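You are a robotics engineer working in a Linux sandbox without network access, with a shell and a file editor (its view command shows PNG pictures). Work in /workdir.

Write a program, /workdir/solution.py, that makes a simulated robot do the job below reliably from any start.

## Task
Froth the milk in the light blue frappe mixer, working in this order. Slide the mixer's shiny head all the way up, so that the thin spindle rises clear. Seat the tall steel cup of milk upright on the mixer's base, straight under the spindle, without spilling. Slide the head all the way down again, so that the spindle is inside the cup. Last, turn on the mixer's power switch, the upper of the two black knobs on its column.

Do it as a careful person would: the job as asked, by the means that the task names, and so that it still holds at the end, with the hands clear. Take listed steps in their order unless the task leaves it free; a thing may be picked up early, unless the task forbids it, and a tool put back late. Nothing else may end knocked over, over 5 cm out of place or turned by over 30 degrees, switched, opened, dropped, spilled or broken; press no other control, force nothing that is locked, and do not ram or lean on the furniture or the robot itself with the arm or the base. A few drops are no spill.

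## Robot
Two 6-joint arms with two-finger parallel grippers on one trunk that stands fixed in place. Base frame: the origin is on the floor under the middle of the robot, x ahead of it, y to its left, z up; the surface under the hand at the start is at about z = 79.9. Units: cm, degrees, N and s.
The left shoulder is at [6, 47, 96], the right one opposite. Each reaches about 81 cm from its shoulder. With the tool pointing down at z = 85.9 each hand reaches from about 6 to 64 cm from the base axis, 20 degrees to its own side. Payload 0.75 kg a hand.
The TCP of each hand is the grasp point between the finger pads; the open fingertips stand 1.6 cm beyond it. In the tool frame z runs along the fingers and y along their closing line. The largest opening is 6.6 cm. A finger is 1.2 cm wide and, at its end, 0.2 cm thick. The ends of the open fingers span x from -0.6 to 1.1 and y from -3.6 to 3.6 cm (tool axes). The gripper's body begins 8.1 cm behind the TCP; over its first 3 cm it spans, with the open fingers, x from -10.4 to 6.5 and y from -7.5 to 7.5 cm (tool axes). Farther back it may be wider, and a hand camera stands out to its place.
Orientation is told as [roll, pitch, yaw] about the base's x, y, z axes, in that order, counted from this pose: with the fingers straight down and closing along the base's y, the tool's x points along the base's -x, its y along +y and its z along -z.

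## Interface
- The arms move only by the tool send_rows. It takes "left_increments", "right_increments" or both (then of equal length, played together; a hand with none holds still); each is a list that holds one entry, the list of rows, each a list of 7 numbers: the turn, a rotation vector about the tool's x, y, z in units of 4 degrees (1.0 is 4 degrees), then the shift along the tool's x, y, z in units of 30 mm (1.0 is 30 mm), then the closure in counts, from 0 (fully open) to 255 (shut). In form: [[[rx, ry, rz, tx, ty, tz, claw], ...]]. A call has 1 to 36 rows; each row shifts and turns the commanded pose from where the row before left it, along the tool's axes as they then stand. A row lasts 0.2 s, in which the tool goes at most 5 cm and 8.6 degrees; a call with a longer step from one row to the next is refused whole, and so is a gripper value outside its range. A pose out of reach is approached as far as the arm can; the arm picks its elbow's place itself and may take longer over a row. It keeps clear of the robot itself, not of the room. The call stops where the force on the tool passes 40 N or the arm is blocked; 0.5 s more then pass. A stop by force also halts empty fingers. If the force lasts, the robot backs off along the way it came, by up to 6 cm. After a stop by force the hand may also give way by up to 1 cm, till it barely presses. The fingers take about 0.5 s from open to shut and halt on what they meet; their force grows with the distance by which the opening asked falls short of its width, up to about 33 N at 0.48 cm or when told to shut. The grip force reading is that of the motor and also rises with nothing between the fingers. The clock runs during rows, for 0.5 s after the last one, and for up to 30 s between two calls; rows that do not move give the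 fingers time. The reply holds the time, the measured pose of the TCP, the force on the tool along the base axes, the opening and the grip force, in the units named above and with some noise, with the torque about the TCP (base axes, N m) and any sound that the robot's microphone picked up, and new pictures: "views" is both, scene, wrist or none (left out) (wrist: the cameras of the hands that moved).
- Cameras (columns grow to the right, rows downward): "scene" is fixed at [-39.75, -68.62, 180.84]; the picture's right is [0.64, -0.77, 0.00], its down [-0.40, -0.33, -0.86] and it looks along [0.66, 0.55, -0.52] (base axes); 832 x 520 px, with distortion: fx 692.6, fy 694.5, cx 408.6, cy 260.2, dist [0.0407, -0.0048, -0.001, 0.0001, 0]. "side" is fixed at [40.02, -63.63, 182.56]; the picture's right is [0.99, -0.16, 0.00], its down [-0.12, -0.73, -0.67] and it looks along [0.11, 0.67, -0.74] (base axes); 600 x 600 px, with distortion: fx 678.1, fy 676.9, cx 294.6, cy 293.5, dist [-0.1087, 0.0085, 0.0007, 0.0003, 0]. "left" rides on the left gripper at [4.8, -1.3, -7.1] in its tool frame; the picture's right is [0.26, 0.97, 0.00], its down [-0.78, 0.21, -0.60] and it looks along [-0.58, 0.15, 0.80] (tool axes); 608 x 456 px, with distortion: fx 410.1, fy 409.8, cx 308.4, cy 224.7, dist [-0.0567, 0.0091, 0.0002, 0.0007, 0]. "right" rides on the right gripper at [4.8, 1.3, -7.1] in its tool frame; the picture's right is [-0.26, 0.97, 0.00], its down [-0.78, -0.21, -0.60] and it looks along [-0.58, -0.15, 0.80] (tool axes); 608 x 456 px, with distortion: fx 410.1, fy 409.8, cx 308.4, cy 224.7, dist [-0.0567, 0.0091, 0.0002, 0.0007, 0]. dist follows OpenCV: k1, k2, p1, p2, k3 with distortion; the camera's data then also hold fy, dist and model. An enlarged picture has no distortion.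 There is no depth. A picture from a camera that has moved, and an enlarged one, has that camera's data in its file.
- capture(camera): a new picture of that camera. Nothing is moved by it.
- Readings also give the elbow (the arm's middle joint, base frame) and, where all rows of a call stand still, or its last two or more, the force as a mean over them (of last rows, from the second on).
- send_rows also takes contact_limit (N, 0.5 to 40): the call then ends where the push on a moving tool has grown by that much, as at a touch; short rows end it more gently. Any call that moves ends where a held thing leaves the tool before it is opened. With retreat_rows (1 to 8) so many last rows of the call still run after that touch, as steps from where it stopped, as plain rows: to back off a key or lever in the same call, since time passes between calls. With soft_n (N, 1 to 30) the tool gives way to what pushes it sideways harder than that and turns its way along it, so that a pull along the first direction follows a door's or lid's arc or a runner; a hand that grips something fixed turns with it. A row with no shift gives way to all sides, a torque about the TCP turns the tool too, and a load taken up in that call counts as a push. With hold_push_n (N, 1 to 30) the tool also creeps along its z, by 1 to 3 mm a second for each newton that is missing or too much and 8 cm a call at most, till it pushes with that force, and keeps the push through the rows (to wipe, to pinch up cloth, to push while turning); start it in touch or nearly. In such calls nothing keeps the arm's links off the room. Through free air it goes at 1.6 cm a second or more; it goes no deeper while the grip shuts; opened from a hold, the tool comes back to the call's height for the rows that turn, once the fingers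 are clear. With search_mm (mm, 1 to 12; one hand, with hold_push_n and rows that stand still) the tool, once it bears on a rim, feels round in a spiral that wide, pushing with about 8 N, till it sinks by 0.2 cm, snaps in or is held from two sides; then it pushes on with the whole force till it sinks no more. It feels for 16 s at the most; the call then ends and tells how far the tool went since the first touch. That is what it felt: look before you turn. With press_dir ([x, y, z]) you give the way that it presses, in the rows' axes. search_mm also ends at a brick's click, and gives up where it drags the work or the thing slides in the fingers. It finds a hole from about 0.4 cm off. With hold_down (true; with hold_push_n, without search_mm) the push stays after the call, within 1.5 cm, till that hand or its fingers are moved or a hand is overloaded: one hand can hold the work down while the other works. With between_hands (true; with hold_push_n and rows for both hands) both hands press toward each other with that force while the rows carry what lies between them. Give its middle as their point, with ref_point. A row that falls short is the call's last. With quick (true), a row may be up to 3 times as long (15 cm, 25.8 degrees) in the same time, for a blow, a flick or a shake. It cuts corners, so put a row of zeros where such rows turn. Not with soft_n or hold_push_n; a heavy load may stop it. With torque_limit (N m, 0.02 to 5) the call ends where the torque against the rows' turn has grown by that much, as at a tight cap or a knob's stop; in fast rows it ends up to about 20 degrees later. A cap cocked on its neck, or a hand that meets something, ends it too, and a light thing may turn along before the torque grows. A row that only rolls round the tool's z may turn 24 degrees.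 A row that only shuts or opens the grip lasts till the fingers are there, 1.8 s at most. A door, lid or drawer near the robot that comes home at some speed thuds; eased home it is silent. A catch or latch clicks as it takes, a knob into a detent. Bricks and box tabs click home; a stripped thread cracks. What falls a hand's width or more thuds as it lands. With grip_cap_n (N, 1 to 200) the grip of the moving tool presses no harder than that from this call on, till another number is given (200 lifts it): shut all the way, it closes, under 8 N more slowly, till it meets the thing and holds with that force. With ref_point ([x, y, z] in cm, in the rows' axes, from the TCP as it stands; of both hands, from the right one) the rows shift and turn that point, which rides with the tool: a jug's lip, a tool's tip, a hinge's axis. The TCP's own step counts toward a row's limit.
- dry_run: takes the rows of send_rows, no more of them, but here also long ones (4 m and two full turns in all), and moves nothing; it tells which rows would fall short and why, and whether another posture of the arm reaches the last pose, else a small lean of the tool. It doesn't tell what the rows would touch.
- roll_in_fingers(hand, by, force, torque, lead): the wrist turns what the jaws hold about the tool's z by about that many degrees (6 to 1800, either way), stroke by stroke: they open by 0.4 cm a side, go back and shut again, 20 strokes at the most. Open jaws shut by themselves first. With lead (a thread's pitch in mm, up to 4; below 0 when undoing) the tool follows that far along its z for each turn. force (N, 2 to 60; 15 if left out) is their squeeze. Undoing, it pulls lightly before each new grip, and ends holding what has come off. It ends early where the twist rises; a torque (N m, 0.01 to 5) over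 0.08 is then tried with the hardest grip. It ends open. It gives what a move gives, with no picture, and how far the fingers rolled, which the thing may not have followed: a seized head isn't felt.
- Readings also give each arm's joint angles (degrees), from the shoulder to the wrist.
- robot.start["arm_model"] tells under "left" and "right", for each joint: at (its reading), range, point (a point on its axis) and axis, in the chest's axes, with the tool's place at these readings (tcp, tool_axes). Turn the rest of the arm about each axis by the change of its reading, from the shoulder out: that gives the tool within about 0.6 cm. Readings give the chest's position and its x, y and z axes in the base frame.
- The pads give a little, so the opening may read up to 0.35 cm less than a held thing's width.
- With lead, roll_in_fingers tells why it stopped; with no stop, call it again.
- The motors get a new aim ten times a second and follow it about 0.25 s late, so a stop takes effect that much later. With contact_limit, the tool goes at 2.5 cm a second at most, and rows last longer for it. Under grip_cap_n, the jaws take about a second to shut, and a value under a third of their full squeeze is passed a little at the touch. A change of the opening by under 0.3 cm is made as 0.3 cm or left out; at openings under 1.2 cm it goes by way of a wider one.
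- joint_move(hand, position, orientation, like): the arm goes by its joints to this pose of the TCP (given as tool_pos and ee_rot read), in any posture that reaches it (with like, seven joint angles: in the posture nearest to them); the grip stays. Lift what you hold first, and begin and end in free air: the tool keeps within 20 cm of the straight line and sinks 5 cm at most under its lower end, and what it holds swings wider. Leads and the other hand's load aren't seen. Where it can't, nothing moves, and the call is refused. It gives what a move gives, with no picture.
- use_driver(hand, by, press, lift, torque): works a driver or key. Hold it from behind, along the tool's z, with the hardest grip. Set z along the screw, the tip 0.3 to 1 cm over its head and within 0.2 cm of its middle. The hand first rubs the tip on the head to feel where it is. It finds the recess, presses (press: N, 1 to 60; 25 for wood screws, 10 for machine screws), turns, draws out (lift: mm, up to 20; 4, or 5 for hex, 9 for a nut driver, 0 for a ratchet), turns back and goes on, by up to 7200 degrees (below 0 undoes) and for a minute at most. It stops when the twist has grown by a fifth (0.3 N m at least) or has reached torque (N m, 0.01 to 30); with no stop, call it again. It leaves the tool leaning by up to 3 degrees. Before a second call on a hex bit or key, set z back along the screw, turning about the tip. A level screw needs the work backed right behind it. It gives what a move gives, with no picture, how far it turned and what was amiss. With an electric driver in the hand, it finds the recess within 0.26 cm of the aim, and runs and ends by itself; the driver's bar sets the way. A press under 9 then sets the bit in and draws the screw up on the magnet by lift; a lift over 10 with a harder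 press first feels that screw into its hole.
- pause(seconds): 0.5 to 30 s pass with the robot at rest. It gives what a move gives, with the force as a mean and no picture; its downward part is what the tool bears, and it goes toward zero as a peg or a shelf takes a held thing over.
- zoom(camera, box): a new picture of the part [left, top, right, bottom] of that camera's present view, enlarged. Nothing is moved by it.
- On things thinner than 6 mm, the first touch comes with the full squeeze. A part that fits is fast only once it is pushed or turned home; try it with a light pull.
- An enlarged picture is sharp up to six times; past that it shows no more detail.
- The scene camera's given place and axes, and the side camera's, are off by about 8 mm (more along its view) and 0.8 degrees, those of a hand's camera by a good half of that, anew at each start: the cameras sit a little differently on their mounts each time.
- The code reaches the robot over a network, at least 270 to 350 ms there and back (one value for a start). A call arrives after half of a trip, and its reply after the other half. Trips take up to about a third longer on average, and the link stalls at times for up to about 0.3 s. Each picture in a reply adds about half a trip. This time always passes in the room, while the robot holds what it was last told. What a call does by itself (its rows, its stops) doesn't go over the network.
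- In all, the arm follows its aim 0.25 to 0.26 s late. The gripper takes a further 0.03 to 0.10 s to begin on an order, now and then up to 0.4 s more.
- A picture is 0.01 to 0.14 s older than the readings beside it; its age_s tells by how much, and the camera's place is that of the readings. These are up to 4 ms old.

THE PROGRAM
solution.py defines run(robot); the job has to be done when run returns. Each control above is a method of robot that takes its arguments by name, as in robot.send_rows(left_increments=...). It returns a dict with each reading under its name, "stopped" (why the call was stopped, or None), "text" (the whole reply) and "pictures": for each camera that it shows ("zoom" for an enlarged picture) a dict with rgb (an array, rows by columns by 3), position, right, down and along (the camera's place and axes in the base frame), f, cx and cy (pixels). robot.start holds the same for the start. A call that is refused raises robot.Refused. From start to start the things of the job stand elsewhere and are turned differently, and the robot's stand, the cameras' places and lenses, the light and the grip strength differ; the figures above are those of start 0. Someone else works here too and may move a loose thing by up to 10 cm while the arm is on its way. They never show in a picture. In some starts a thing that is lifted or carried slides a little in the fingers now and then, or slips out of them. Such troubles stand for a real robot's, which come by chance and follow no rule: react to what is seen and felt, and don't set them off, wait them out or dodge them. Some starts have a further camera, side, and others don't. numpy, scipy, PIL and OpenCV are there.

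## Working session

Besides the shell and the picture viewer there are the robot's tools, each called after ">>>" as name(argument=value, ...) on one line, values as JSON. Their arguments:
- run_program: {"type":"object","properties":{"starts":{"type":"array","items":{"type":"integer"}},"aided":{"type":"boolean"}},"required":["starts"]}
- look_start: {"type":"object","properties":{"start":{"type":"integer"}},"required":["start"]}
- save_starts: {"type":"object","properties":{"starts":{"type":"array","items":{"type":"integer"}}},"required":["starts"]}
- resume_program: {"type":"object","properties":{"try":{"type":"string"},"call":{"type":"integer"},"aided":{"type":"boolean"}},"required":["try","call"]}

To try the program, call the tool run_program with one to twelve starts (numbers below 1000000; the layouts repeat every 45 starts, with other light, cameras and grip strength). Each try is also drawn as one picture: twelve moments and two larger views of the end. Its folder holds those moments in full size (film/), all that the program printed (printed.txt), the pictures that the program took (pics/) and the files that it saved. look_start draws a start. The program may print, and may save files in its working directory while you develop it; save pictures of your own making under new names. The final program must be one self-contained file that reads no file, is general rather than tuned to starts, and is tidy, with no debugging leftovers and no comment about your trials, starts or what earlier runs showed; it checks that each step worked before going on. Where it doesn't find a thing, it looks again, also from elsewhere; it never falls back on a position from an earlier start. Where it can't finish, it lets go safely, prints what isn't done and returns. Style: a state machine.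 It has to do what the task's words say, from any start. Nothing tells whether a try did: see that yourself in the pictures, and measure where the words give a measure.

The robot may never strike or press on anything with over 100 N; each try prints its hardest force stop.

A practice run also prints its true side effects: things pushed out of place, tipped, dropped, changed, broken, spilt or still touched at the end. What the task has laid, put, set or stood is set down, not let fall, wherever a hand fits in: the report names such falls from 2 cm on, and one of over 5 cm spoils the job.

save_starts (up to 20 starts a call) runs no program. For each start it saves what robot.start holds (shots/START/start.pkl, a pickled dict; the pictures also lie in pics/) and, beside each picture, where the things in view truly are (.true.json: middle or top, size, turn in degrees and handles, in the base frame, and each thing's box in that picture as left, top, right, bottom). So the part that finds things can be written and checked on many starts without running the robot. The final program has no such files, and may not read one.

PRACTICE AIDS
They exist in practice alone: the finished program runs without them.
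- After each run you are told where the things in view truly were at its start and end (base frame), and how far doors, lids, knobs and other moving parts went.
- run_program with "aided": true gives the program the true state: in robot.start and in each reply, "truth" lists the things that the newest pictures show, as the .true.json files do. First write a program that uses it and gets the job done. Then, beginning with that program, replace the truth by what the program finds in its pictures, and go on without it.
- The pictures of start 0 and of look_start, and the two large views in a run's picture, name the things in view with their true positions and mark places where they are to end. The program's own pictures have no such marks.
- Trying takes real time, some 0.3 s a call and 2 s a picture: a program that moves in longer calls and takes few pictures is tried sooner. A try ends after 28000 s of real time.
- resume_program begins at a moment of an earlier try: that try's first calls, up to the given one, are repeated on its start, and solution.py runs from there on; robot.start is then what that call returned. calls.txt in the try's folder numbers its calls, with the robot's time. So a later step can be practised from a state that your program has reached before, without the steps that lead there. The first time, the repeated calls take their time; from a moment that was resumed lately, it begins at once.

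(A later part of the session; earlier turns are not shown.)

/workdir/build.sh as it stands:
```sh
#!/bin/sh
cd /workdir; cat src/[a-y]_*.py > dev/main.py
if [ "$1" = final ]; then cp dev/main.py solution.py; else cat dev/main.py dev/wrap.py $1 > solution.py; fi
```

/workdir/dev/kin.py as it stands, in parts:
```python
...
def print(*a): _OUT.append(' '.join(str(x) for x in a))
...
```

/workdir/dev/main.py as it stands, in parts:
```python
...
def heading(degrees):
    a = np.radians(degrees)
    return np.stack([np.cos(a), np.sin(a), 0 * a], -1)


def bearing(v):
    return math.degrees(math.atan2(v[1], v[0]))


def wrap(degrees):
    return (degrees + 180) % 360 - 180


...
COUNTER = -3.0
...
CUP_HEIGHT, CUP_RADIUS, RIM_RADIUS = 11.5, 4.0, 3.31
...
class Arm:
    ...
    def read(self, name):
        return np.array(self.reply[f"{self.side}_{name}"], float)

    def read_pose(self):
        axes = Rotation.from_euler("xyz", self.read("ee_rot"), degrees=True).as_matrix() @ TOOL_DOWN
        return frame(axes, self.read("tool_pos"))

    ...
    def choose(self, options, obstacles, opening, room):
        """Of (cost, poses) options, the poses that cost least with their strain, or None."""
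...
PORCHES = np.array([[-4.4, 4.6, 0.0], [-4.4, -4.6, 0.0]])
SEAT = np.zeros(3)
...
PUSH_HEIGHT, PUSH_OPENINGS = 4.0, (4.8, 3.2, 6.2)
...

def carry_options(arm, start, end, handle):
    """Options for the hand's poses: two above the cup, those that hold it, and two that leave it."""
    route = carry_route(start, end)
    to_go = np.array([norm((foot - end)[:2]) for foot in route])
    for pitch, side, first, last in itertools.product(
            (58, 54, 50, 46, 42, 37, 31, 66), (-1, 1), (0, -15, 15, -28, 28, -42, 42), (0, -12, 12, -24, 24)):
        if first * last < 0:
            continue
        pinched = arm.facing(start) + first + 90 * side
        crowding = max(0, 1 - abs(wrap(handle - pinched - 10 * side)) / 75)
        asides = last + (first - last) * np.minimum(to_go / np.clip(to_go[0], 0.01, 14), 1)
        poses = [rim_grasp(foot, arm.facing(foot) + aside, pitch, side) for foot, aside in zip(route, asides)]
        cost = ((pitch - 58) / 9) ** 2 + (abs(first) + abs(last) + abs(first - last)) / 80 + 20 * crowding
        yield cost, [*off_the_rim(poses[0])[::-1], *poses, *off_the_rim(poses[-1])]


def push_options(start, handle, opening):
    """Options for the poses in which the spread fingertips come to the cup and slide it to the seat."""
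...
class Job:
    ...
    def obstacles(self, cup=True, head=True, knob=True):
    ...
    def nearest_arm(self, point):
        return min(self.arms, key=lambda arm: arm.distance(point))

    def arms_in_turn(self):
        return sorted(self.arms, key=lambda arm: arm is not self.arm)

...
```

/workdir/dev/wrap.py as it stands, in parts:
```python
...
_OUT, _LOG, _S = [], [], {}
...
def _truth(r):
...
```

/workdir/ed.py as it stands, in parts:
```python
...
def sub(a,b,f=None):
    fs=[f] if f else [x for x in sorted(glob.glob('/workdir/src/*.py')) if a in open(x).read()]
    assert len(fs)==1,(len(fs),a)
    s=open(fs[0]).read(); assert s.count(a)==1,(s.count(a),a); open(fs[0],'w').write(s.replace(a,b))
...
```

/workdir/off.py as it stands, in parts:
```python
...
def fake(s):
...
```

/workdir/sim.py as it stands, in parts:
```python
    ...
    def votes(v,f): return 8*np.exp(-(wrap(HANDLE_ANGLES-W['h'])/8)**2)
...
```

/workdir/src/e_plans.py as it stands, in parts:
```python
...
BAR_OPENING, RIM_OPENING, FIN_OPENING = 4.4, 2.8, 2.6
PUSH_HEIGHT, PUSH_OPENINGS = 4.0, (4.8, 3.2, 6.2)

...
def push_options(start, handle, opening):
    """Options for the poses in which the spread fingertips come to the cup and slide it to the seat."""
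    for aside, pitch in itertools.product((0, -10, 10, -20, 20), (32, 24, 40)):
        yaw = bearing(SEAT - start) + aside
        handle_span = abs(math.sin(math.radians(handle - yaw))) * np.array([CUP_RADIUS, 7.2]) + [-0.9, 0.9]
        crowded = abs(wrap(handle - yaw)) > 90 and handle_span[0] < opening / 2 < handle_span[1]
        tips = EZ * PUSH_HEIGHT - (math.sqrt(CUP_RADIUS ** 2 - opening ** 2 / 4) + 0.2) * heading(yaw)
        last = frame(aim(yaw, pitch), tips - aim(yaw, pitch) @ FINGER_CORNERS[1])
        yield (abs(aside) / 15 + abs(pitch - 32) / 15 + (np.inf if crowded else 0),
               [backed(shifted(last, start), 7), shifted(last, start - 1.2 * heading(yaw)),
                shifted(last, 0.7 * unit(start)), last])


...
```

>>> run_program(starts=[2012,2002], aided=true)

```text
start 2012: the program ran to its end; ended at 411 s after 183 calls; force stops 0; side effects: none; picture: runs/045_start2012/film.png
truly, at the start (base frame, cm): mixer head middle [64.9, -11.7, 106.3], slid to 12.0 (shut 0.0, open 12.0); tall mixer cup middle [56.1, 20.8, 85.1], turned 110.0 degrees; mixer cup stand top [63.9, -11.6, 82.4], turned -92.0 degrees; power switch of the frappe mixer middle [72.4, -21.5, 104.9], turned to 0.0 degrees (shut 0.0, open 90.0); still water key middle [52.2, -44.2, 113.9], slid to -0.0 (shut 0.0, open 0.4); sparkling water key middle [51.8, -54.2, 113.9], slid to -0.0 (shut 0.0, open 0.4); juicer cover middle [54.5, 44.5, 116.9], turned to 0.0 degrees (shut 0.0, open 95.0); juicer start key middle [54.4, 41.7, 131.4], slid to -0.0 (shut 0.0, open 0.4); power switch of the orange juicer middle [53.3, 30.8, 131.4], turned to 90.0 degrees (shut 0.0, open 90.0); left squeezing drum middle [64.8, 51.4, 118.4], turned to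 -0.0 degrees (shut 0.0, open 360.0); right squeezing drum middle [64.2, 37.4, 118.4], turned to -0.0 degrees (shut 0.0, open 360.0); white-lidded ginseng canister middle [37.1, 75.4, 87.6], turned -92.0 degrees; peel drawer middle [61.3, 54.5, 87.9], slid to 0.0 (shut 0.0, open 11.0)
truly, at the end (base frame, cm): mixer head middle [64.9, -11.7, 106.3], slid to 12.0 (shut 0.0, open 12.0); tall mixer cup middle [62.9, -13.1, 88.1], turned 66.0 degrees; mixer cup stand top [63.9, -11.6, 82.4], turned -92.0 degrees; power switch of the frappe mixer middle [72.4, -21.5, 104.9], turned to 89.9 degrees (shut 0.0, open 90.0); still water key middle [52.2, -44.2, 113.9], slid to -0.0 (shut 0.0, open 0.4); sparkling water key middle [51.8, -54.2, 113.9], slid to -0.0 (shut 0.0, open 0.4); juicer cover middle [54.5, 44.5, 116.9], turned to 0.0 degrees (shut 0.0, open 95.0); juicer start key middle [54.4, 41.7, 131.4], slid to -0.0 (shut 0.0, open 0.4); power switch of the orange juicer middle [53.3, 30.8, 131.4], turned to 90.0 degrees (shut 0.0, open 90.0); left squeezing drum middle [64.8, 51.4, 118.4], turned to -0.0 degrees (shut 0.0, open 360.0); right squeezing drum middle [64.2, 37.4, 118.4], turned to -0.0 degrees (shut 0.0, open 360.0); white-lidded ginseng canister middle [37.1, 75.4, 87.6], turned -92.0 degrees; peel drawer middle [61.3, 54.5, 87.9], slid to 0.0 (shut 0.0, open 11.0)
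truly, parts that move: mixer head slides from 0 (shut) to 120 (open) mm: 120 at the start, -0 to 120 on the way, 120 at the end; power switch of the frappe mixer turns from 0 (shut) to 90 (open) degrees: 0 at the start, 0 to 90 on the way, 89.9 at the end; still water key slides from 0 (shut) to 4 (open) mm: -0 at the start, -0 to -0 on the way, -0 at the end; sparkling water key slides from 0 (shut) to 4 (open) mm: -0 at the start, -0 to -0 on the way, -0 at the end; juicer cover turns from 0 (shut) to 95 (open) degrees: 0 at the start, 0 to 0 on the way, 0 at the end; juicer start key slides from 0 (shut) to 4 (open) mm: -0 at the start, -0 to -0 on the way, -0 at the end; power switch of the orange juicer turns from 0 (shut) to 90 (open) degrees: 90 at the start, 90 to 90 on the way, 90 at the end; left squeezing drum turns from 0 (shut) to 360 (open) degrees: -0 at the start, -0 to -0 on the way, -0 at the end
Done: the cup is seated, the head is down and the power is on.
[1, 1, 1, 4, 4, 1, 2, 1, 0] stops 0

start 2002: the program ran to its end; ended at 335 s after 144 calls; force stops 0; side effects: none; picture: runs/045_start2002/film.png
truly, at the start (base frame, cm): mixer head middle [71.6, -16.6, 106.6], slid to 12.0 (shut 0.0, open 12.0); tall mixer cup middle [51.1, 16.4, 85.5], turned 125.0 degrees; mixer cup stand top [70.7, -16.6, 82.7], turned -92.0 degrees; power switch of the frappe mixer middle [79.1, -26.4, 105.2], turned to 0.0 degrees (shut 0.0, open 90.0); still water key middle [58.8, -49.1, 114.2], slid to -0.0 (shut 0.0, open 0.4); sparkling water key middle [58.4, -59.1, 114.2], slid to -0.0 (shut 0.0, open 0.4); juicer cover middle [61.5, 39.6, 117.2], turned to 0.0 degrees (shut 0.0, open 95.0); juicer start key middle [61.4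, 36.9, 131.7], slid to -0.0 (shut 0.0, open 0.4); white-lidded ginseng canister middle [44.3, 70.6, 87.9], turned -92.0 degrees; power switch of the orange juicer middle [60.2, 25.9, 131.7], turned to 90.0 degrees (shut 0.0, open 90.0); left squeezing drum middle [71.8, 46.4, 118.7], turned to -0.0 degrees (shut 0.0, open 360.0); right squeezing drum middle [71.2, 32.5, 118.7], turned to -0.0 degrees (shut 0.0, open 360.0)
truly, at the end (base frame, cm): mixer head middle [71.6, -16.6, 106.6], slid to 12.0 (shut 0.0, open 12.0); tall mixer cup middle [71.1, -18.2, 88.5], turned 108.0 degrees; mixer cup stand top [70.7, -16.6, 82.7], turned -92.0 degrees; power switch of the frappe mixer middle [79.1, -26.4, 105.2], turned to 90.0 degrees (shut 0.0, open 90.0); still water key middle [58.8, -49.1, 114.2], slid to -0.0 (shut 0.0, open 0.4); sparkling water key middle [58.4, -59.1, 114.2], slid to -0.0 (shut 0.0, open 0.4); juicer cover middle [61.5, 39.6, 117.2], turned to 0.0 degrees (shut 0.0, open 95.0); juicer start key middle [61.4, 36.9, 131.7], slid to -0.0 (shut 0.0, open 0.4); white-lidded ginseng canister middle [44.3, 70.6, 87.9], turned -92.0 degrees; power switch of the orange juicer middle [60.2, 25.9, 131.7], turned to 90.0 degrees (shut 0.0, open 90.0); left squeezing drum middle [71.8, 46.4, 118.7], turned to -0.0 degrees (shut 0.0, open 360.0); right squeezing drum middle [71.2, 32.5, 118.7], turned to -0.0 degrees (shut 0.0, open 360.0)
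truly, parts that move: mixer head slides from 0 (shut) to 120 (open) mm: 120 at the start, -0 to 120 on the way, 120 at the end; power switch of the frappe mixer turns from 0 (shut) to 90 (open) degrees: 0 at the start, 0 to 90 on the way, 90 at the end; still water key slides from 0 (shut) to 4 (open) mm: -0 at the start, -0 to -0 on the way, -0 at the end; sparkling water key slides from 0 (shut) to 4 (open) mm: -0 at the start, -0 to -0 on the way, -0 at the end; juicer cover turns from 0 (shut) to 95 (open) degrees: 0 at the start, 0 to 0 on the way, 0 at the end; juicer start key slides from 0 (shut) to 4 (open) mm: -0 at the start, -0 to -0 on the way, -0 at the end; power switch of the orange juicer turns from 0 (shut) to 90 (open) degrees: 90 at the start, 90 to 90 on the way, 90 at the end; left squeezing drum turns from 0 (shut) to 360 (open) degrees: -0 at the start, -0 to -0 on the way, -0 at the end
Done: the cup is seated, the head is down and the power is on.
[1, 1, 1, 2, 2, 1, 2, 1, 0] stops 0
```

```bash
cd /workdir && ./build.sh final; grep -E "^==|cups|held|seat_cup|handle" runs/045_start2012/out.txt | cut -c1-190 | tail -70
```

```text
== FIND_MIXER -> RAISE_HEAD
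== RAISE_HEAD -> FIND_CUP
cups 0.53 [-9.72 33.82 -3. ] 0.43 [16.5 -4.74 0. ] 0.38 [-23.7 -5.51 -3. ]
cups 0.80 [-9.74 33.61 -3. ]
handle 291 10.3
== FIND_CUP -> CARRY_CUP
cups 0.77 [-9.81 33.8 -3. ]
handle 291 5.4
cups 0.72 [-9.67 33.79 -3. ]
held 0.79 -0.10
held 0.76 0.00
held 0.79 0.00
== CARRY_CUP -> CARRY_CUP
cups 0.78 [-21.4 11.11 -3. ]
handle 264 6.8
cups 0.75 [-21.4 11.03 -3. ]
held 0.74 0.05
held 0.74 0.10
held 0.76 0.00
held 0.75 -0.10
held 0.77 0.00
== CARRY_CUP -> SEAT_CUP
cups 0.81 [-3.12 -4.53 0. ]
handle 270 7.7
== SEAT_CUP -> CARRY_CUP
cups 0.80 [-3.22 -4.51 0. ]
handle 270 7.8
cups 0.77 [-3.16 -4.63 0. ]
held 0.77 0.05
held 0.77 0.05
held 0.79 0.20
== CARRY_CUP -> SEAT_CUP
cups 0.81 [-2.74 -4.12 0. ]
handle 270 7.8
== SEAT_CUP -> CARRY_CUP
cups 0.78 [-2.73 -4.08 0. ]
handle 270 7.9
cups 0.80 [-2.75 -4.22 0. ]
held 0.75 0.10
held 0.76 0.05
held 0.78 0.05
== CARRY_CUP -> SEAT_CUP
cups 0.82 [-3.72 -4.59 0. ]
handle 249 8.1
264.2 r travel<seat_cup [-9.9 -12.5 8.7] e [0.1 -0.2 0.3] F [-15 -4 4] w 6.59 q [17 20 113 103 28 -124] C[-3.7 -4.5 -0.1] t0 h-111 H12.0 K0.0
265.6 r grip<seat_cup [-9.7 -12.6 8.8] e [0.3 -0.2 0.4] F [-8 -4 4] w 6.2 q [17 20 112 103 28 -125] C[-3.7 -4.5 -0.1] t0 h-111 H12.0 K0.0
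268.0 r line<seat_cup [-6.9 -8.9 4.9] e [0.2 -0.2 0.2] F [-14 -8 5] w 6.2 q [20 31 103 107 26 -126] C[-3.7 -4.5 -0.1] t0 h-111 H12.0 K0.0
269.6 r settle<seat_cup [-6.9 -8.6 5. ] e [0.2 0. 0.2] F [-3 -2 5] w 6.2 q [21 31 103 107 26 -127] C[-3.7 -4.5 -0.1] t0 h-111 H12.0 K0.0
271.3 r settle<seat_cup [-7.3 -8.7 4.4] e [-0.2 -0.1 -0.3] F [4 0 4] w 6.2 q [21 31 103 108 25 -127] C[-3.7 -4.5 -0.1] t0 h-111 H12.0 K0.0
272.9 r settle<seat_cup [-7.2 -8.8 4.5] e [-0.1 -0.1 -0.2] F [-10 -5 6] w 6.2 q [21 31 103 108 25 -128] C[-3.7 -4.5 -0.1] t0 h-111 H12.0 K0.0
274.5 r settle<seat_cup [-7. -8.5 4.9] e [0.1 0.1 0.2] F [-15 -5 5] w 6.2 q [21 31 103 107 26 -127] C[-3.7 -4.5 -0.1] t0 h-111 H12.0 K0.0
276.1 r settle<seat_cup [-7.1 -8.4 4.9] e [0. 0.3 0.2] F [2 2 4] w 6.2 q [21 31 103 108 26 -128] C[-3.7 -4.5 -0.1] t0 h-111 H12.0 K0.0
280.4 r line<seat_cup [-3.1 -3.6 4.8] e [-0.1 0. 0.1] F [-17 -10 6] w 6.22 q [24 39 87 92 22 -108] C[-0.7 -0.5 -0.1] t0 h-111 H12.0 K0.0
282.2 r line<seat_cup [-2.7 -3.2 4.8] e [-0.2 -0. 0.1] F [-16 -10 6] w 6.22 q [25 40 85 89 22 -105] C[-0.3 -0. -0.1] t0 h-111 H12.0 K0.0
284.8 r line<seat_cup [-7.1 -8.3 9. ] e [-0.2 0.1 0. ] F [17 8 -7] w 6.2 q [21 26 102 94 25 -113] C[-0.3 -0. -0.1] t0 h-111 H12.0 K0.0
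== SEAT_CUP -> SEAT_CUP
cups 0.70 [-0.39 0.01 0. ]
handle 246 8.0
== SEAT_CUP -> LOWER_HEAD
cups 0.78 [-0.23 0.02 0. ]
== LOWER_HEAD -> SWITCH_ON
== SWITCH_ON -> SWITCH_ON
== SWITCH_ON -> FROTH
== FROTH -> DONE
```

```bash
cd /workdir && cat > chk.py <<'E'
import sys,json,glob; sys.path.insert(0,'dev')
from main import *
from PIL import Image
np.set_printoptions(suppress=True,linewidth=200,precision=2)
def pic(f):
    d=json.load(open(f[:-4]+'.json')); d['rgb']=np.array(Image.open(f).convert('RGB')); return d
d='runs/044_start2012/pics/'
print(json.load(open(d+'147_right.json')))
E
python3 chk.py
```

```text
{'position': [48.1, -22.31, 109.08], 'right': [-0.4711, -0.4713, -0.7457], 'down': [-0.6243, 0.7754, -0.0957], 'along': [0.6232, 0.4204, -0.6594], 'f': 410.1, 'cx': 308.4, 'cy': 224.7, 'fy': 409.8, 'dist': [-0.0567, 0.0091, 0.0002, 0.0007, 0], 'model': 'radial', 'age_s': 0.024}
```

```bash
cd /workdir && cat > pc.py <<'E'
import os; os.environ['OMP_NUM_THREADS']=os.environ['OPENBLAS_NUM_THREADS']='1'
from off import *
import multiprocessing as mp
def can(j,cup,h):
    j.cup=np.array(cup,float); j.votes[:]=0; j.votes[int(h/3)%120]=9; j.lift=12
    for arm,opening in itertools.product(j.arms_in_turn(),PUSH_OPENINGS):
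        if arm.choose(push_options(j.cup,j.handle,opening),j.obstacles(cup=False),opening,1.5): return '.' if arm is j.arm else 'o'
    return 'X'
def one(s):
    j=fake(s); j.arm=j.nearest_arm(SEAT); porch=min(PORCHES,key=j.arm.distance)
    out='%2d %s %s '%(s,j.arm.side[0],j.arm.mixer[:2,3].round())
    for d in ([0.3,0,0],[1.3,0,0]):
        out+=''.join(can(j,porch+d,h) for h in range(0,360,12))+' '
    for h in (90,180,270):
        out+=''.join(can(j,0.8*heading(a),h) for a in range(0,360,30))+' '
    return out
if __name__=='__main__':
    print('\n'.join(mp.Pool().map(one,range(0,45,2),1)))
E
time python3 pc.py
```

```text
 0 r [ 66. -12.] .....................X........ .............................. XXXXX....XXX XXXXX....XXX XXXXX....XXX 
 2 r [ 68. -13.] .............................. .............................. XXXXX....XXX XXXXX....XXX XXXXX....XXX 
 4 r [65. -5.] .............................. .................X....X....... XXXXoo...XXX XXXXoo...XXX XXXXoo...XXX 
 6 l [61.  0.] .............................. .............................. XXX....ooXXX XXX....ooXXX XXX....ooXXX 
 8 l [63.  1.] .............................. .............................. XXX.....oXXX XXX....ooXXX XXX.....oXXX 
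10 r [ 70. -16.] .............................. .............................. XXXXX....XXX XXXXX....XXX XXXXX....XXX 
12 r [ 67. -10.] .....................X........ .............................. XXXXX....XXX XXXXX....XXX XXXXX....XXX 
14 r [64. -4.] .............................. .................X....X....... XXXXoo...XXX XXXooo...XXX XXXooo...XXX 
16 r [64. -4.] .............................. .................X....X....... XXXXoo...XXX XXXooo...XXX XXXooo...XXX 
18 l [66. 36.] .............................. .............................. XXX......XXX XXX......XXX XXX......XXX 
20 r [ 71. -14.] .............................. .............................. XXXXX....XXX XXXXX....XXX XXXXX....XXX 
22 l [62.  4.] .............................. .............................. XXX.....oXXX XXX.....oXXX XXX.....oXXX 
24 r [61. -1.] .............................. .................X....X....... XXXoo....XXX XXXoo....XXX XXXoo....XXX 
26 r [ 70. -15.] .............................. .............................. XXXXX....XXX XXXXX....XXX XXXXX....XXX 
28 r [ 64. -10.] .....................XX....... .................X....X....... XXXXo....XXX XXXXo....XXX XXXXo....XXX 
30 r [ 69. -11.] .....................X........ .............................. XXXXX....XXX XXXXX....XXX XXXXX....XXX 
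32 r [ 64. -12.] .................X...XX....... .................X....X....... XXXXX....XXX XXXXX....XXX XXXXX....XXX 
34 r [ 65. -11.] .....................X........ .............................. XXXXX....XXX XXXXX....XXX XXXXX....XXX 
36 l [61.  5.] .............................. .............................. XXX.....oXXX XXX.....oXXX XXX.....oXXX 
38 r [67. -9.] .....................X........ .............................. XXXXo....XXX XXXXo....XXX XXXXo....XXX 
40 r [59. -1.] .............................. .................X....X....... XXXoo....XXX XXXoo....XXX XXXoo....XXX 
42 r [65. -4.] .....................X........ .............................. XXXXo....XXX XXXoo....XXX XXXoo....XXX 
44 r [ 69. -12.] .............................. .................X....X....... XXXXX....XXX XXXXX....XXX XXXXX....XXX 
real	0m16.970s
user	0m21.838s
sys	0m0.236s
```

```bash
cd /workdir && cat > dev/peek.py <<'E'
def body(job):
    r = job.robot.capture(camera="scene"); a = job.arms[1]
    print(_truth(r), 'w', a.opening)
    p = inv(_S['M']) @ a.read_pose()
    print(p[:3, 3], 'yaw', bearing(p[:, 2]), 'pitch', np.degrees(np.arcsin(-p[2, 2])), a.measured)
E
./build.sh dev/peek.py
```

```text
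(no output)
```

>>> resume_program(try="044_start2012", call=111, aided=true)

```text
start 2012: the program ran to its end; ended at 217 s after 1 calls; force stops 0; side effects: none; picture: runs/046_start2012/film.png
truly, at the start (base frame, cm): mixer head middle [64.9, -11.7, 106.3], slid to 12.0 (shut 0.0, open 12.0); tall mixer cup middle [56.1, 20.8, 85.1], turned 110.0 degrees; mixer cup stand top [63.9, -11.6, 82.4], turned -92.0 degrees; power switch of the frappe mixer middle [72.4, -21.5, 104.9], turned to 0.0 degrees (shut 0.0, open 90.0); still water key middle [52.2, -44.2, 113.9], slid to -0.0 (shut 0.0, open 0.4); sparkling water key middle [51.8, -54.2, 113.9], slid to -0.0 (shut 0.0, open 0.4); juicer cover middle [54.5, 44.5, 116.9], turned to 0.0 degrees (shut 0.0, open 95.0); juicer start key middle [54.4, 41.7, 131.4], slid to -0.0 (shut 0.0, open 0.4); power switch of the orange juicer middle [53.3, 30.8, 131.4], turned to 90.0 degrees (shut 0.0, open 90.0); left squeezing drum middle [64.8, 51.4, 118.4], turned to -0.0 degrees (shut 0.0, open 360.0); right squeezing drum middle [64.2, 37.4, 118.4], turned to -0.0 degrees (shut 0.0, open 360.0); white-lidded ginseng canister middle [37.1, 75.4, 87.6], turned -92.0 degrees; peel drawer middle [61.3, 54.5, 87.9], slid to 0.0 (shut 0.0, open 11.0)
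truly, at the end (base frame, cm): mixer head middle [64.9, -11.7, 118.3], slid to 0.01 (shut 0.0, open 12.0); tall mixer cup middle [60.3, -16.4, 88.1], turned 101.0 degrees; mixer cup stand top [63.9, -11.6, 82.4], turned -92.0 degrees; power switch of the frappe mixer middle [72.4, -21.5, 104.9], turned to 0.0 degrees (shut 0.0, open 90.0); mixer spindle middle [63.9, -11.6, 102.3], turned to 0.0 degrees (shut 0.0, open 360.0); mixer speed knob middle [72.4, -21.0, 97.9], turned to 0.0 degrees (shut 0.0, open 90.0); juicer cover middle [54.5, 44.5, 116.9], turned to 0.0 degrees (shut 0.0, open 95.0); juicer start key middle [54.4, 41.7, 131.4], slid to -0.0 (shut 0.0, open 0.4); power switch of the orange juicer middle [53.3, 30.8, 131.4], turned to 90.0 degrees (shut 0.0, open 90.0); left squeezing drum middle [64.8, 51.4, 118.4], turned to -0.0 degrees (shut 0.0, open 360.0); right squeezing drum middle [64.2, 37.4, 118.4], turned to -0.0 degrees (shut 0.0, open 360.0); still water key middle [52.2, -44.2, 113.9], slid to -0.0 (shut 0.0, open 0.4); white-lidded ginseng canister middle [37.1, 75.4, 87.6], turned -92.0 degrees; peel drawer middle [61.3, 54.5, 87.9], slid to 0.0 (shut 0.0, open 11.0)
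truly, parts that move: mixer head slides from 0 (shut) to 120 (open) mm: 120 at the start, -0 to 120 on the way, 0.1 at the end; power switch of the frappe mixer turns from 0 (shut) to 90 (open) degrees: 0 at the start, 0 to 0 on the way, 0 at the end; still water key slides from 0 (shut) to 4 (open) mm: -0 at the start, -0 to -0 on the way, -0 at the end; sparkling water key slides from 0 (shut) to 4 (open) mm: -0 at the start, -0 to -0 on the way, -0 at the end; juicer cover turns from 0 (shut) to 95 (open) degrees: 0 at the start, 0 to 0 on the way, 0 at the end; juicer start key slides from 0 (shut) to 4 (open) mm: -0 at the start, -0 to -0 on the way, -0 at the end; power switch of the orange juicer turns from 0 (shut) to 90 (open) degrees: 90 at the start, 90 to 90 on the way, 90 at the end; left squeezing drum turns from 0 (shut) to 360 (open) degrees: -0 at the start, -0 to -0 on the way, -0 at the end
 C[-3.8 -3.3 -0.1] t0 h-76 H12.0 K0.0 w 3.19
[-9.89 -4.91  4.87] yaw 22.35511019684703 pitch 22.86900854458661 [  38.77   31.08  110.7  -146.57   32.28  157.07]
[0, 0, 0, 0, 0, 0, 0, 0, 0] stops 0
```

```bash
cd /workdir && cat ed.py && python3 - <<'E'
import re
p='src/e_plans.py'; s=open(p).read()
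s=s.replace("PUSH_HEIGHT, PUSH_OPENINGS = 4.0, (4.8, 3.2, 6.2)","PUSH_HEIGHT, PUSH_OPENINGS = 4.0, (4.8, 5.5, 4.0, 6.2, 3.2)")
old=s[s.index('    """Options for the poses in which the spread fingertips'):s.index("        yaw = bearing(SEAT - start) + aside")]
new='''    """Options for the poses in which the spread fingertips come to the cup and slide it to the seat.

    The push stays well within the angle in which the two tips cradle the cup, or it would drift aside.
    """
    cradle = math.degrees(math.asin(opening / 2 / CUP_RADIUS))
    for aside, pitch in itertools.product(np.linspace(18 - cradle, cradle - 18, 9), (32, 24, 40, 17)):
'''
s=s.replace(old,new); open(p,'w').write(s)
E
./build.sh; sed -i "s/return '.' if arm is j.arm else 'o'/return str(PUSH_OPENINGS.index(opening)).replace('0','.') if arm is j.arm else 'o'/; s/for d in (\[0.3,0,0\],\[1.3,0,0\])/for d in ([0.3,0,0],[1.3,0,0],[0.6,-0.28*porch[1],0])/; s/for h in (90,180,270)/for h in (180,)/" pc.py; python3 pc.py
```

```text
import glob
def sub(a,b,f=None):
    fs=[f] if f else [x for x in sorted(glob.glob('/workdir/src/*.py')) if a in open(x).read()]
    assert len(fs)==1,(len(fs),a)
    s=open(fs[0]).read(); assert s.count(a)==1,(s.count(a),a); open(fs[0],'w').write(s.replace(a,b))
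def between(start,end,new):
    fs=[x for x in sorted(glob.glob('/workdir/src/*.py')) if start in open(x).read()]
    assert len(fs)==1,(len(fs),start)
    s=open(fs[0]).read(); i=s.index(start); j=s.index(end,i+1) if end else len(s); open(fs[0],'w').write(s[:i]+new+s[j:])
 0 r [ 66. -12.] ................3....32....... ................41...3X....... ...............21....31....... XXXXX...2XXX 
 2 r [ 68. -13.] ................3....32....... ................41...3X....... ...............21....31....... XXXXX...2XXX 
 4 r [65. -5.] ................1....3X....... ................31...3X2...... ...............2.....3........ XXXXo1..2XXX 
 6 l [61.  0.] ........1.....1............... .............1................ .........1.................... XXX....1oXXX 
 8 l [63.  1.] ........1.....1............... .......1.....1................ .........1.................... XXX....1oXXX 
10 r [ 70. -16.] ................3....32....... ................31...3X....... ...............23....3........ XXXXX...2XXX 
12 r [ 67. -10.] ................3....32....... ................41...3X....... ...............21....31....... XXXXX...2XXX 
14 r [64. -4.] ................1....3X....... ................31...3X2...... ...............2.....3........ XXXoo1..2XXX 
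16 r [64. -4.] ................1....3X....... ................31...3X2...... ...............2.....3........ XXXoo1..2XXX 
18 l [66. 36.] ........1.....1............... .............1................ .........1.................... XXX.....2XXX 
20 r [ 71. -14.] ................4....32....... ................41...3X....... ...............21....3........ XXXXX...2XXX 
22 l [62.  4.] .......11....11............... .......1.....3................ .........1.................... XXX.....oXXX 
24 r [61. -1.] ................1....34....... ................31...3X2...... ...............2.....3........ XXXoo...2XXX 
26 r [ 70. -15.] ................3....32....... ................41...3X....... ...............21....3........ XXXXX...2XXX 
28 r [ 64. -10.] ................11...341...... ................33...3X2...... ...............2.....3........ XXXXo...2XXX 
30 r [ 69. -11.] ................1....32....... ................41...3X....... ...............2.....3........ XXXXX...2XXX 
32 r [ 64. -12.] ................11...34....... ................33...3X2...... ...............2.....3........ XXXXo...2XXX 
34 r [ 65. -11.] ................3....32....... ................41...3X....... ...............211...31....... XXXXo...2XXX 
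36 l [61.  5.] ........1.....1............... .......1.....1................ .........1.................... XX1.....oXXX 
38 r [67. -9.] ................3....32....... ................41...3X....... ...............21....31....... XXXXo...2XXX 
40 r [59. -1.] ................1....3X....... ................31...3X2...... ...............2.....3........ XXXoo...2XXX 
42 r [65. -4.] ................11...32....... ................31...3X....... ...............2.....3........ XXXoo...2XXX 
44 r [ 69. -12.] ................1....34....... ................33...3X2...... ...............2.....3........ XXXXX...2XXX 
```

```bash
cd /workdir && python3 - <<'E'
from ed import *
sub("(4.8, 5.5, 4.0, 6.2, 3.2)","(4.8, 5.5, 4.0, 6.4, 3.2)")
sub('''    cradle = math.degrees(math.asin(opening / 2 / CUP_RADIUS))
    for aside, pitch in itertools.product(np.linspace(18 - cradle, cradle - 18, 9), (32, 24, 40, 17)):
''','''    leeway = math.degrees(math.asin(opening / 2 / CUP_RADIUS)) - 17
    for aside, pitch in itertools.product(np.linspace(-leeway, leeway, 21), (32, 24, 40)):
''')
E
./build.sh; python3 pc.py
```

```text
 0 r [ 66. -12.] ................3....32....... ................41...3X....... ................1....31....... XXXXX....XXX 
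 2 r [ 68. -13.] ................3....32....... ................31...3X....... ................1....31....... XXXXX....XXX 
 4 r [65. -5.] ................1....32....... ................31...3X1...... .....................3........ XXXXo1...XXX 
 6 l [61.  0.] ........1..................... .............1................ .............................. XXX....1oXXX 
 8 l [63.  1.] ........1..................... .............1................ .............................. XXX....1oXXX 
10 r [ 70. -16.] ................1....32....... ................31...3X....... ................1....3........ XXXXX....XXX 
12 r [ 67. -10.] ................3....32....... ................31...3X....... .....................3........ XXXXX....XXX 
14 r [64. -4.] ................1....32....... ................31...3X1...... .....................3........ XXXoo1...XXX 
16 r [64. -4.] ................1....32....... ................31...3X1...... .....................3........ XXXoo1...XXX 
18 l [66. 36.] ........1..................... .............1................ .............................. XXX.....2XXX 
20 r [ 71. -14.] ................1....32....... ................31...3X....... ................1....3........ XXXXX....XXX 
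22 l [62.  4.] ........1..................... .............3................ .............................. XXX.....oXXX 
24 r [61. -1.] ................1....34....... ................31...3X1...... .....................3........ XXXoo....XXX 
26 r [ 70. -15.] ................1....32....... ................31...3X....... ................1....3........ XXXXX....XXX 
28 r [ 64. -10.] ................11...34....... ................33...3X....... .....................3........ XXXXo....XXX 
30 r [ 69. -11.] ................1....32....... ................31...3X....... .....................3........ XXXXX....XXX 
32 r [ 64. -12.] ................11...34....... ................33...3X....... .....................3........ XXXXo....XXX 
34 r [ 65. -11.] ................3....32....... ................31...3X....... .....................3........ XXXXX....XXX 
36 l [61.  5.] ........1..................... .......1.....1................ .............................. XX1.....oXXX 
38 r [67. -9.] ................3....32....... ................31...3X....... .....................3........ XXXXX....XXX 
40 r [59. -1.] ................1....34....... ................31...3X1...... .....................3........ XXXoo....XXX 
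42 r [65. -4.] ................11...32....... ................31...3X....... .....................3........ XXXoo....XXX 
44 r [ 69. -12.] ................1....34....... ................33...3X....... .....................3........ XXXXX....XXX 
```

```bash
cd /workdir && python3 - <<'E'
from ed import *
sub("np.linspace(-leeway, leeway, 21), (32, 24, 40))","np.linspace(-leeway, leeway, 21), (32, 24, 40, 48))")
E
./build.sh; python3 pc.py | cut -c1-125
```

```text
 0 r [ 66. -12.] ................1....32....... ................31...3X....... .....................1........ XXXXX....1XX 
 2 r [ 68. -13.] ................1....32....... ................31...3X....... .....................1........ XXXXX....1XX 
 4 r [65. -5.] ................1....32....... ................31...3X....... .....................1........ XXXXo1...XXX 
 6 l [61.  0.] ........1..................... .............1................ .............................. XXX....1oXXX 
 8 l [63.  1.] ........1..................... .............1................ .............................. XXX....1oXXX 
10 r [ 70. -16.] ................1....32....... ................31...3X....... .....................1........ XXXXX....XXX 
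12 r [ 67. -10.] ................1....32....... ................31...3X....... .....................1........ XXXXX....1XX 
14 r [64. -4.] ................1....32....... ................31...3X....... .....................1........ XXXoo1...XXX 
16 r [64. -4.] ................1....32....... ................31...3X....... .....................1........ XXXoo1...XXX 
18 l [66. 36.] ........1..................... .............1................ .............................. XXX.....2XXX 
20 r [ 71. -14.] ................1....32....... ................31...3X....... .....................3........ XXXXX....XXX 
22 l [62.  4.] ........1..................... .............1................ .............................. XXX.....oXXX 
24 r [61. -1.] ................1....32....... ................31...3X....... .....................1........ XXXoo....XXX 
26 r [ 70. -15.] ................1....32....... ................31...3X....... .....................1........ XXXXX....XXX 
28 r [ 64. -10.] ................1....32....... ................31...3X....... .....................1........ XXXXo....XXX 
30 r [ 69. -11.] ................1....32....... ................31...3X....... .....................1........ XXXXX....1XX 
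32 r [ 64. -12.] ................1....32....... ................31...3X....... .....................1........ XXXXo....XXX 
34 r [ 65. -11.] ................1....32....... ................31...3X....... .....................1........ XXXXX....1XX 
36 l [61.  5.] ........1..................... .............1................ .............................. XX1.....oXXX 
38 r [67. -9.] ................1....32....... ................31...3X....... .....................1........ XXXXX....1XX 
40 r [59. -1.] ................1....32....... ................31...3X....... .....................1........ XXXoo....XXX 
42 r [65. -4.] ................1....32....... ................31...3X....... .....................1........ XXXoo....XXX 
44 r [ 69. -12.] ................1....32....... ................31...3X....... .....................1........ XXXXX....XXX 
```

```bash
cd /workdir && python3 - <<'E'
from ed import *
sub("(32, 24, 40, 48))","(32, 24, 40))")
sub("(4.8, 5.5, 4.0, 6.4, 3.2)","(4.8, 5.5, 6.2, 4.0, 3.2)")
sub('''def carry_options(arm, start, end, handle):''','''def hindrance(foot, handle):
    """How much, up to 1, the handle of a cup on the base stands where a pushing finger has to go."""
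    return (foot[2] > COUNTER) * max(0, 1 - abs(abs(wrap(handle - bearing(foot - SEAT))) - 38) / 20)


def carry_options(arm, start, end, handle):''')
sub('''+ 20 * crowding
''','''+ 20 * crowding
        cost += hindrance(end, handle + bearing(poses[-1][:, 1]) - bearing(poses[0][:, 1]))
''')
E
./build.sh; python3 pc.py | cut -c1-125 | head -8; time python3 sim.py "list(range(45))+list(range(10000,10045))+list(range(20000,20045))" | cut -c1-220
```

```text
 0 r [ 66. -12.] ................2....23....... ................21...2X....... ................1....21....... XXXXX....XXX 
 2 r [ 68. -13.] ................2....23....... ................21...2X....... ................1....21....... XXXXX....XXX 
 4 r [65. -5.] ................1....23....... ................21...2X1...... .....................2........ XXXXo1...XXX 
 6 l [61.  0.] ........1..................... .............1................ .............................. XXX....1oXXX 
 8 l [63.  1.] ........1..................... .............1................ .............................. XXX....1oXXX 
10 r [ 70. -16.] ................1....23....... ................21...2X....... ................1....2........ XXXXX....XXX 
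12 r [ 67. -10.] ................2....23....... ................41...2X....... .....................2........ XXXXX....XXX 
14 r [64. -4.] ................1....23....... ................21...2X1...... .....................2........ XXXoo1...XXX 
M[62. -3.] y-3 5 cup [ 8. 19.] h324 l42r54 q2 43 3s [] 
M[61.  0.] y2 6 cup [-13.  17.] h84 l54 q2 55 2s ['look_at<measure_knob 0.5 at 1/17 ob3 [ -1. -13.  27.]'] 
M[61. -1.] y2 24 cup [-16.  11.] h207 l54 q2 54 2s ['look_at<measure_knob 0.5 at 1/17 ob3 [ -1. -13.  27.]'] 
M[ 72. -15.] y5 41 cup [-7. 20.] h351 l46r50 q2 45 2s [] 
M[61. -4.] y1 10003 cup [10. 15.] h202 l37r58 q2 43 4s [] 
M[62. -3.] y-3 10005 cup [ 9. 24.] h351 l42r54 q2 43 2s [] 
M[61.  0.] y2 10006 cup [-8. 23.] h148 l54 q2 54 2s ['look_at<measure_knob 0.5 at 1/17 ob3 [ -1. -13.  27.]'] 
M[ 70. -16.] y5 10010 cup [-1. 30.] h261 l37r54 q2 45 3s [] 
M[ 67. -10.] y3 10012 cup [ 8. 28.] h306 l31r54 q2 38 3s [] 
M[ 71. -14.] y4 10020 cup [-10.  14.] h139 r46 q2 45 2s [] 
M[61. -1.] y2 10024 cup [-18.   8.] h306 r54 q2 57 1s ['look_at<measure_knob 0.5 at 1/17 ob3 [ -1. -13.  27.]'] 
M[ 63. -10.] y-2 10035 cup [ 6. 24.] h168 l42r58 q2 45 3s [] 
M[61.  0.] y2 20006 cup [-11.  20.] h50 l54 q2 55 2s ['look_at<measure_knob 0.5 at 1/17 ob3 [ -1. -13.  27.]'] 
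M[ 67. -10.] y3 20012 cup [10. 27.] h174 None q2 0 2s [] Could not put the cup on the base: the cup is out of reach. Not done: 
M[61. -1.] y2 20024 cup [-16.  17.] h338 l54 q2 54 2s ['look_at<measure_knob 0.5 at 1/17 ob3 [ -1. -13.  27.]'] 
M[ 66. -11.] y-3 20037 cup [ 5. 26.] h277 l31r54 q2 44 3s [] 
M[ 72. -15.] y5 20041 cup [ 0. 15.] h67 None q2 0 2s [] Could not put the cup on the base: the cup is out of reach. Not done: 
133 of 135
real	3m42.659s
user	5m50.941s
sys	0m0.534s
```

>>> run_program(starts=[2012,4,22], aided=true)

```text
start 2012: the program ran to its end; ended at 328 s after 142 calls; force stops 0; side effects: none; picture: runs/047_start2012/film.png
truly, at the start (base frame, cm): mixer head middle [64.9, -11.7, 106.3], slid to 12.0 (shut 0.0, open 12.0); tall mixer cup middle [56.1, 20.8, 85.1], turned 110.0 degrees; mixer cup stand top [63.9, -11.6, 82.4], turned -92.0 degrees; power switch of the frappe mixer middle [72.4, -21.5, 104.9], turned to 0.0 degrees (shut 0.0, open 90.0); still water key middle [52.2, -44.2, 113.9], slid to -0.0 (shut 0.0, open 0.4); sparkling water key middle [51.8, -54.2, 113.9], slid to -0.0 (shut 0.0, open 0.4); juicer cover middle [54.5, 44.5, 116.9], turned to 0.0 degrees (shut 0.0, open 95.0); juicer start key middle [54.4, 41.7, 131.4], slid to -0.0 (shut 0.0, open 0.4); power switch of the orange juicer middle [53.3, 30.8, 131.4], turned to 90.0 degrees (shut 0.0, open 90.0); left squeezing drum middle [64.8, 51.4, 118.4], turned to -0.0 degrees (shut 0.0, open 360.0); right squeezing drum middle [64.2, 37.4, 118.4], turned to -0.0 degrees (shut 0.0, open 360.0); white-lidded ginseng canister middle [37.1, 75.4, 87.6], turned -92.0 degrees; peel drawer middle [61.3, 54.5, 87.9], slid to 0.0 (shut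 0.0, open 11.0)
truly, at the end (base frame, cm): mixer head middle [64.9, -11.7, 106.3], slid to 12.0 (shut 0.0, open 12.0); tall mixer cup middle [63.2, -13.1, 88.1], turned 68.0 degrees; mixer cup stand top [63.9, -11.6, 82.4], turned -92.0 degrees; power switch of the frappe mixer middle [72.4, -21.5, 104.9], turned to 89.5 degrees (shut 0.0, open 90.0); still water key middle [52.2, -44.2, 113.9], slid to -0.0 (shut 0.0, open 0.4); sparkling water key middle [51.8, -54.2, 113.9], slid to -0.0 (shut 0.0, open 0.4); juicer cover middle [54.5, 44.5, 116.9], turned to 0.0 degrees (shut 0.0, open 95.0); juicer start key middle [54.4, 41.7, 131.4], slid to -0.0 (shut 0.0, open 0.4); power switch of the orange juicer middle [53.3, 30.8, 131.4], turned to 90.0 degrees (shut 0.0, open 90.0); left squeezing drum middle [64.8, 51.4, 118.4], turned to -0.0 degrees (shut 0.0, open 360.0); right squeezing drum middle [64.2, 37.4, 118.4], turned to -0.0 degrees (shut 0.0, open 360.0); white-lidded ginseng canister middle [37.1, 75.4, 87.6], turned -92.0 degrees; peel drawer middle [61.3, 54.5, 87.9], slid to 0.0 (shut 0.0, open 11.0)
truly, parts that move: mixer head slides from 0 (shut) to 120 (open) mm: 120 at the start, -0 to 120 on the way, 120 at the end; power switch of the frappe mixer turns from 0 (shut) to 90 (open) degrees: 0 at the start, 0 to 90 on the way, 89.5 at the end; still water key slides from 0 (shut) to 4 (open) mm: -0 at the start, -0 to -0 on the way, -0 at the end; sparkling water key slides from 0 (shut) to 4 (open) mm: -0 at the start, -0 to -0 on the way, -0 at the end; juicer cover turns from 0 (shut) to 95 (open) degrees: 0 at the start, 0 to 0 on the way, 0 at the end; juicer start key slides from 0 (shut) to 4 (open) mm: -0 at the start, -0 to -0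 on the way, -0 at the end; power switch of the orange juicer turns from 0 (shut) to 90 (open) degrees: 90 at the start, 90 to 90 on the way, 90 at the end; left squeezing drum turns from 0 (shut) to 360 (open) degrees: -0 at the start, -0 to -0 on the way, -0 at the end
Done: the cup is seated, the head is down and the power is on.
[1, 1, 1, 2, 2, 1, 2, 1, 0] stops 0

start 4: the program ran to its end; ended at 329 s after 143 calls; force stops 0; side effects: none; picture: runs/047_start4/film.png
truly, at the start (base frame, cm): mixer head middle [65.7, -5.0, 106.5], slid to 12.0 (shut 0.0, open 12.0); tall mixer cup middle [54.6, 23.6, 85.4], turned -164.0 degrees; mixer cup stand top [64.7, -4.9, 82.6], turned -95.0 degrees; power switch of the frappe mixer middle [72.6, -15.2, 105.1], turned to 0.0 degrees (shut 0.0, open 90.0); sparkling water key middle [50.2, -46.7, 114.1], slid to -0.0 (shut 0.0, open 0.4); still water key middle [51.2, -36.7, 114.1], slid to -0.0 (shut 0.0, open 0.4); juicer cover middle [58.4, 51.7, 117.1], turned to 0.0 degrees (shut 0.0, open 95.0); power switch of the orange juicer middle [56.4, 38.1, 131.6], turned to 90.0 degrees (shut 0.0, open 90.0); juicer start key middle [58.2, 49.0, 131.6], slid to -0.0 (shut 0.0, open 0.4); soda gas valve middle [64.0, -59.0, 113.6], turned to 0.0 degrees (shut 0.0, open 180.0); right squeezing drum middle [67.7, 44.1, 118.6], turned to -0.0 degrees (shut 0.0, open 360.0); power switch of the cream whipper middle [48.7, -77.2, 99.6], turned to 90.0 degrees (shut 0.0, open 90.0); left squeezing drum middle [69.0, 58.0, 118.6], turned to -0.0 degrees (shut 0.0, open 360.0)
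truly, at the end (base frame, cm): mixer head middle [65.7, -5.0, 106.5], slid to 12.0 (shut 0.0, open 12.0); tall mixer cup middle [66.3, -5.4, 88.4], turned 163.0 degrees; power switch of the frappe mixer middle [72.6, -15.2, 105.1], turned to 89.8 degrees (shut 0.0, open 90.0); sparkling water key middle [50.2, -46.7, 114.1], slid to -0.0 (shut 0.0, open 0.4); still water key middle [51.2, -36.7, 114.1], slid to -0.0 (shut 0.0, open 0.4); juicer cover middle [58.4, 51.7, 117.1], turned to 0.0 degrees (shut 0.0, open 95.0); power switch of the orange juicer middle [56.4, 38.1, 131.6], turned to 90.0 degrees (shut 0.0, open 90.0); juicer start key middle [58.2, 49.0, 131.6], slid to -0.0 (shut 0.0, open 0.4); soda gas valve middle [64.0, -59.0, 113.6], turned to 0.0 degrees (shut 0.0, open 180.0); right squeezing drum middle [67.7, 44.1, 118.6], turned to -0.0 degrees (shut 0.0, open 360.0); power switch of the cream whipper middle [48.7, -77.2, 99.6], turned to 90.0 degrees (shut 0.0, open 90.0); left squeezing drum middle [69.0, 58.0, 118.6], turned to -0.0 degrees (shut 0.0, open 360.0)
truly, parts that move: mixer head slides from 0 (shut) to 120 (open) mm: 120 at the start, -0 to 120 on the way, 120 at the end; power switch of the frappe mixer turns from 0 (shut) to 90 (open) degrees: 0 at the start, 0 to 90 on the way, 89.8 at the end; sparkling water key slides from 0 (shut) to 4 (open) mm: -0 at the start, -0 to -0 on the way, -0 at the end; still water key slides from 0 (shut) to 4 (open) mm: -0 at the start, -0 to -0 on the way, -0 at the end; juicer cover turns from 0 (shut) to 95 (open) degrees: 0 at the start, 0 to 0 on the way, 0 at the end; power switch of the orange juicer turns from 0 (shut) to 90 (open) degrees: 90 at the start, 90 to 90 on the way,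 90 at the end; juicer start key slides from 0 (shut) to 4 (open) mm: -0 at the start, -0 to -0 on the way, -0 at the end; soda gas valve turns from 0 (shut) to 180 (open) degrees: 0 at the start, 0 to 0 on the way, 0 at the end
Done: the cup is seated, the head is down and the power is on.
[1, 1, 1, 2, 2, 1, 2, 1, 0] stops 0

start 22: the program ran to its end; ended at 306 s after 122 calls; force stops 1, the hardest at 40 N; side effects: none; picture: runs/047_start22/film.png
truly, at the start (base frame, cm): mixer head middle [62.5, 3.8, 107.1], slid to 12.0 (shut 0.0, open 12.0); tall mixer cup middle [42.0, 36.8, 85.9], turned 125.0 degrees; mixer cup stand top [61.5, 3.8, 83.2], turned -92.0 degrees; power switch of the frappe mixer middle [70.0, -6.0, 105.7], turned to 0.0 degrees (shut 0.0, open 90.0); sparkling water key middle [49.2, -38.7, 114.7], slid to -0.0 (shut 0.0, open 0.4); juicer cover middle [52.4, 60.0, 117.6], turned to 0.0 degrees (shut 0.0, open 95.0); power switch of the orange juicer middle [51.0, 46.3, 132.2], turned to 90.0 degrees (shut 0.0, open 90.0); still water key middle [49.6, -28.7, 114.7], slid to -0.0 (shut 0.0, open 0.4); juicer start key middle [52.2, 57.3, 132.2], slid to -0.0 (shut 0.0, open 0.4); power switch of the cream whipper middle [49.3, -69.2, 100.2], turned to 90.0 degrees (shut 0.0, open 90.0); cream key middle [49.4, -82.2, 108.7], slid to -0.0 (shut 0.0, open 0.4)
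truly, at the end (base frame, cm): mixer head middle [62.5, 3.8, 107.1], slid to 12.0 (shut 0.0, open 12.0); tall mixer cup middle [62.9, 2.7, 88.9], turned 140.0 degrees; mixer cup stand top [61.5, 3.8, 83.2], turned -92.0 degrees; power switch of the frappe mixer middle [70.0, -6.0, 105.7], turned to 90.0 degrees (shut 0.0, open 90.0); sparkling water key middle [49.2, -38.7, 114.7], slid to -0.0 (shut 0.0, open 0.4); juicer cover middle [52.4, 60.0, 117.6], turned to 0.0 degrees (shut 0.0, open 95.0); power switch of the orange juicer middle [51.0, 46.3, 132.2], turned to 90.0 degrees (shut 0.0, open 90.0); still water key middle [49.6, -28.7, 114.7], slid to -0.0 (shut 0.0, open 0.4); juicer start key middle [52.2, 57.3, 132.2], slid to -0.0 (shut 0.0, open 0.4); power switch of the cream whipper middle [49.3, -69.2, 100.2], turned to 90.0 degrees (shut 0.0, open 90.0); cream key middle [49.4, -82.2, 108.7], slid to -0.0 (shut 0.0, open 0.4)
truly, parts that move: mixer head slides from 0 (shut) to 120 (open) mm: 120 at the start, -0 to 120 on the way, 120 at the end; power switch of the frappe mixer turns from 0 (shut) to 90 (open) degrees: 0 at the start, 0 to 90 on the way, 90 at the end; sparkling water key slides from 0 (shut) to 4 (open) mm: -0 at the start, -0 to -0 on the way, -0 at the end; juicer cover turns from 0 (shut) to 95 (open) degrees: 0 at the start, 0 to 0 on the way, 0 at the end; power switch of the orange juicer turns from 0 (shut) to 90 (open) degrees: 90 at the start, 90 to 90 on the way, 90 at the end; still water key slides from 0 (shut) to 4 (open) mm: -0 at the start, -0 to -0 on the way, -0 at the end; juicer start key slides from 0 (shut) to 4 (open) mm: -0 at the start, -0 to -0 on the way, -0 at the end; power switch of the cream whipper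 turns from 0 (shut) to 90 (open) degrees: 90 at the start, 90 to 90 on the way, 90 at the end
Done: the cup is seated, the head is down and the power is on.
[1, 1, 1, 1, 2, 1, 2, 1, 0] stops 1
```

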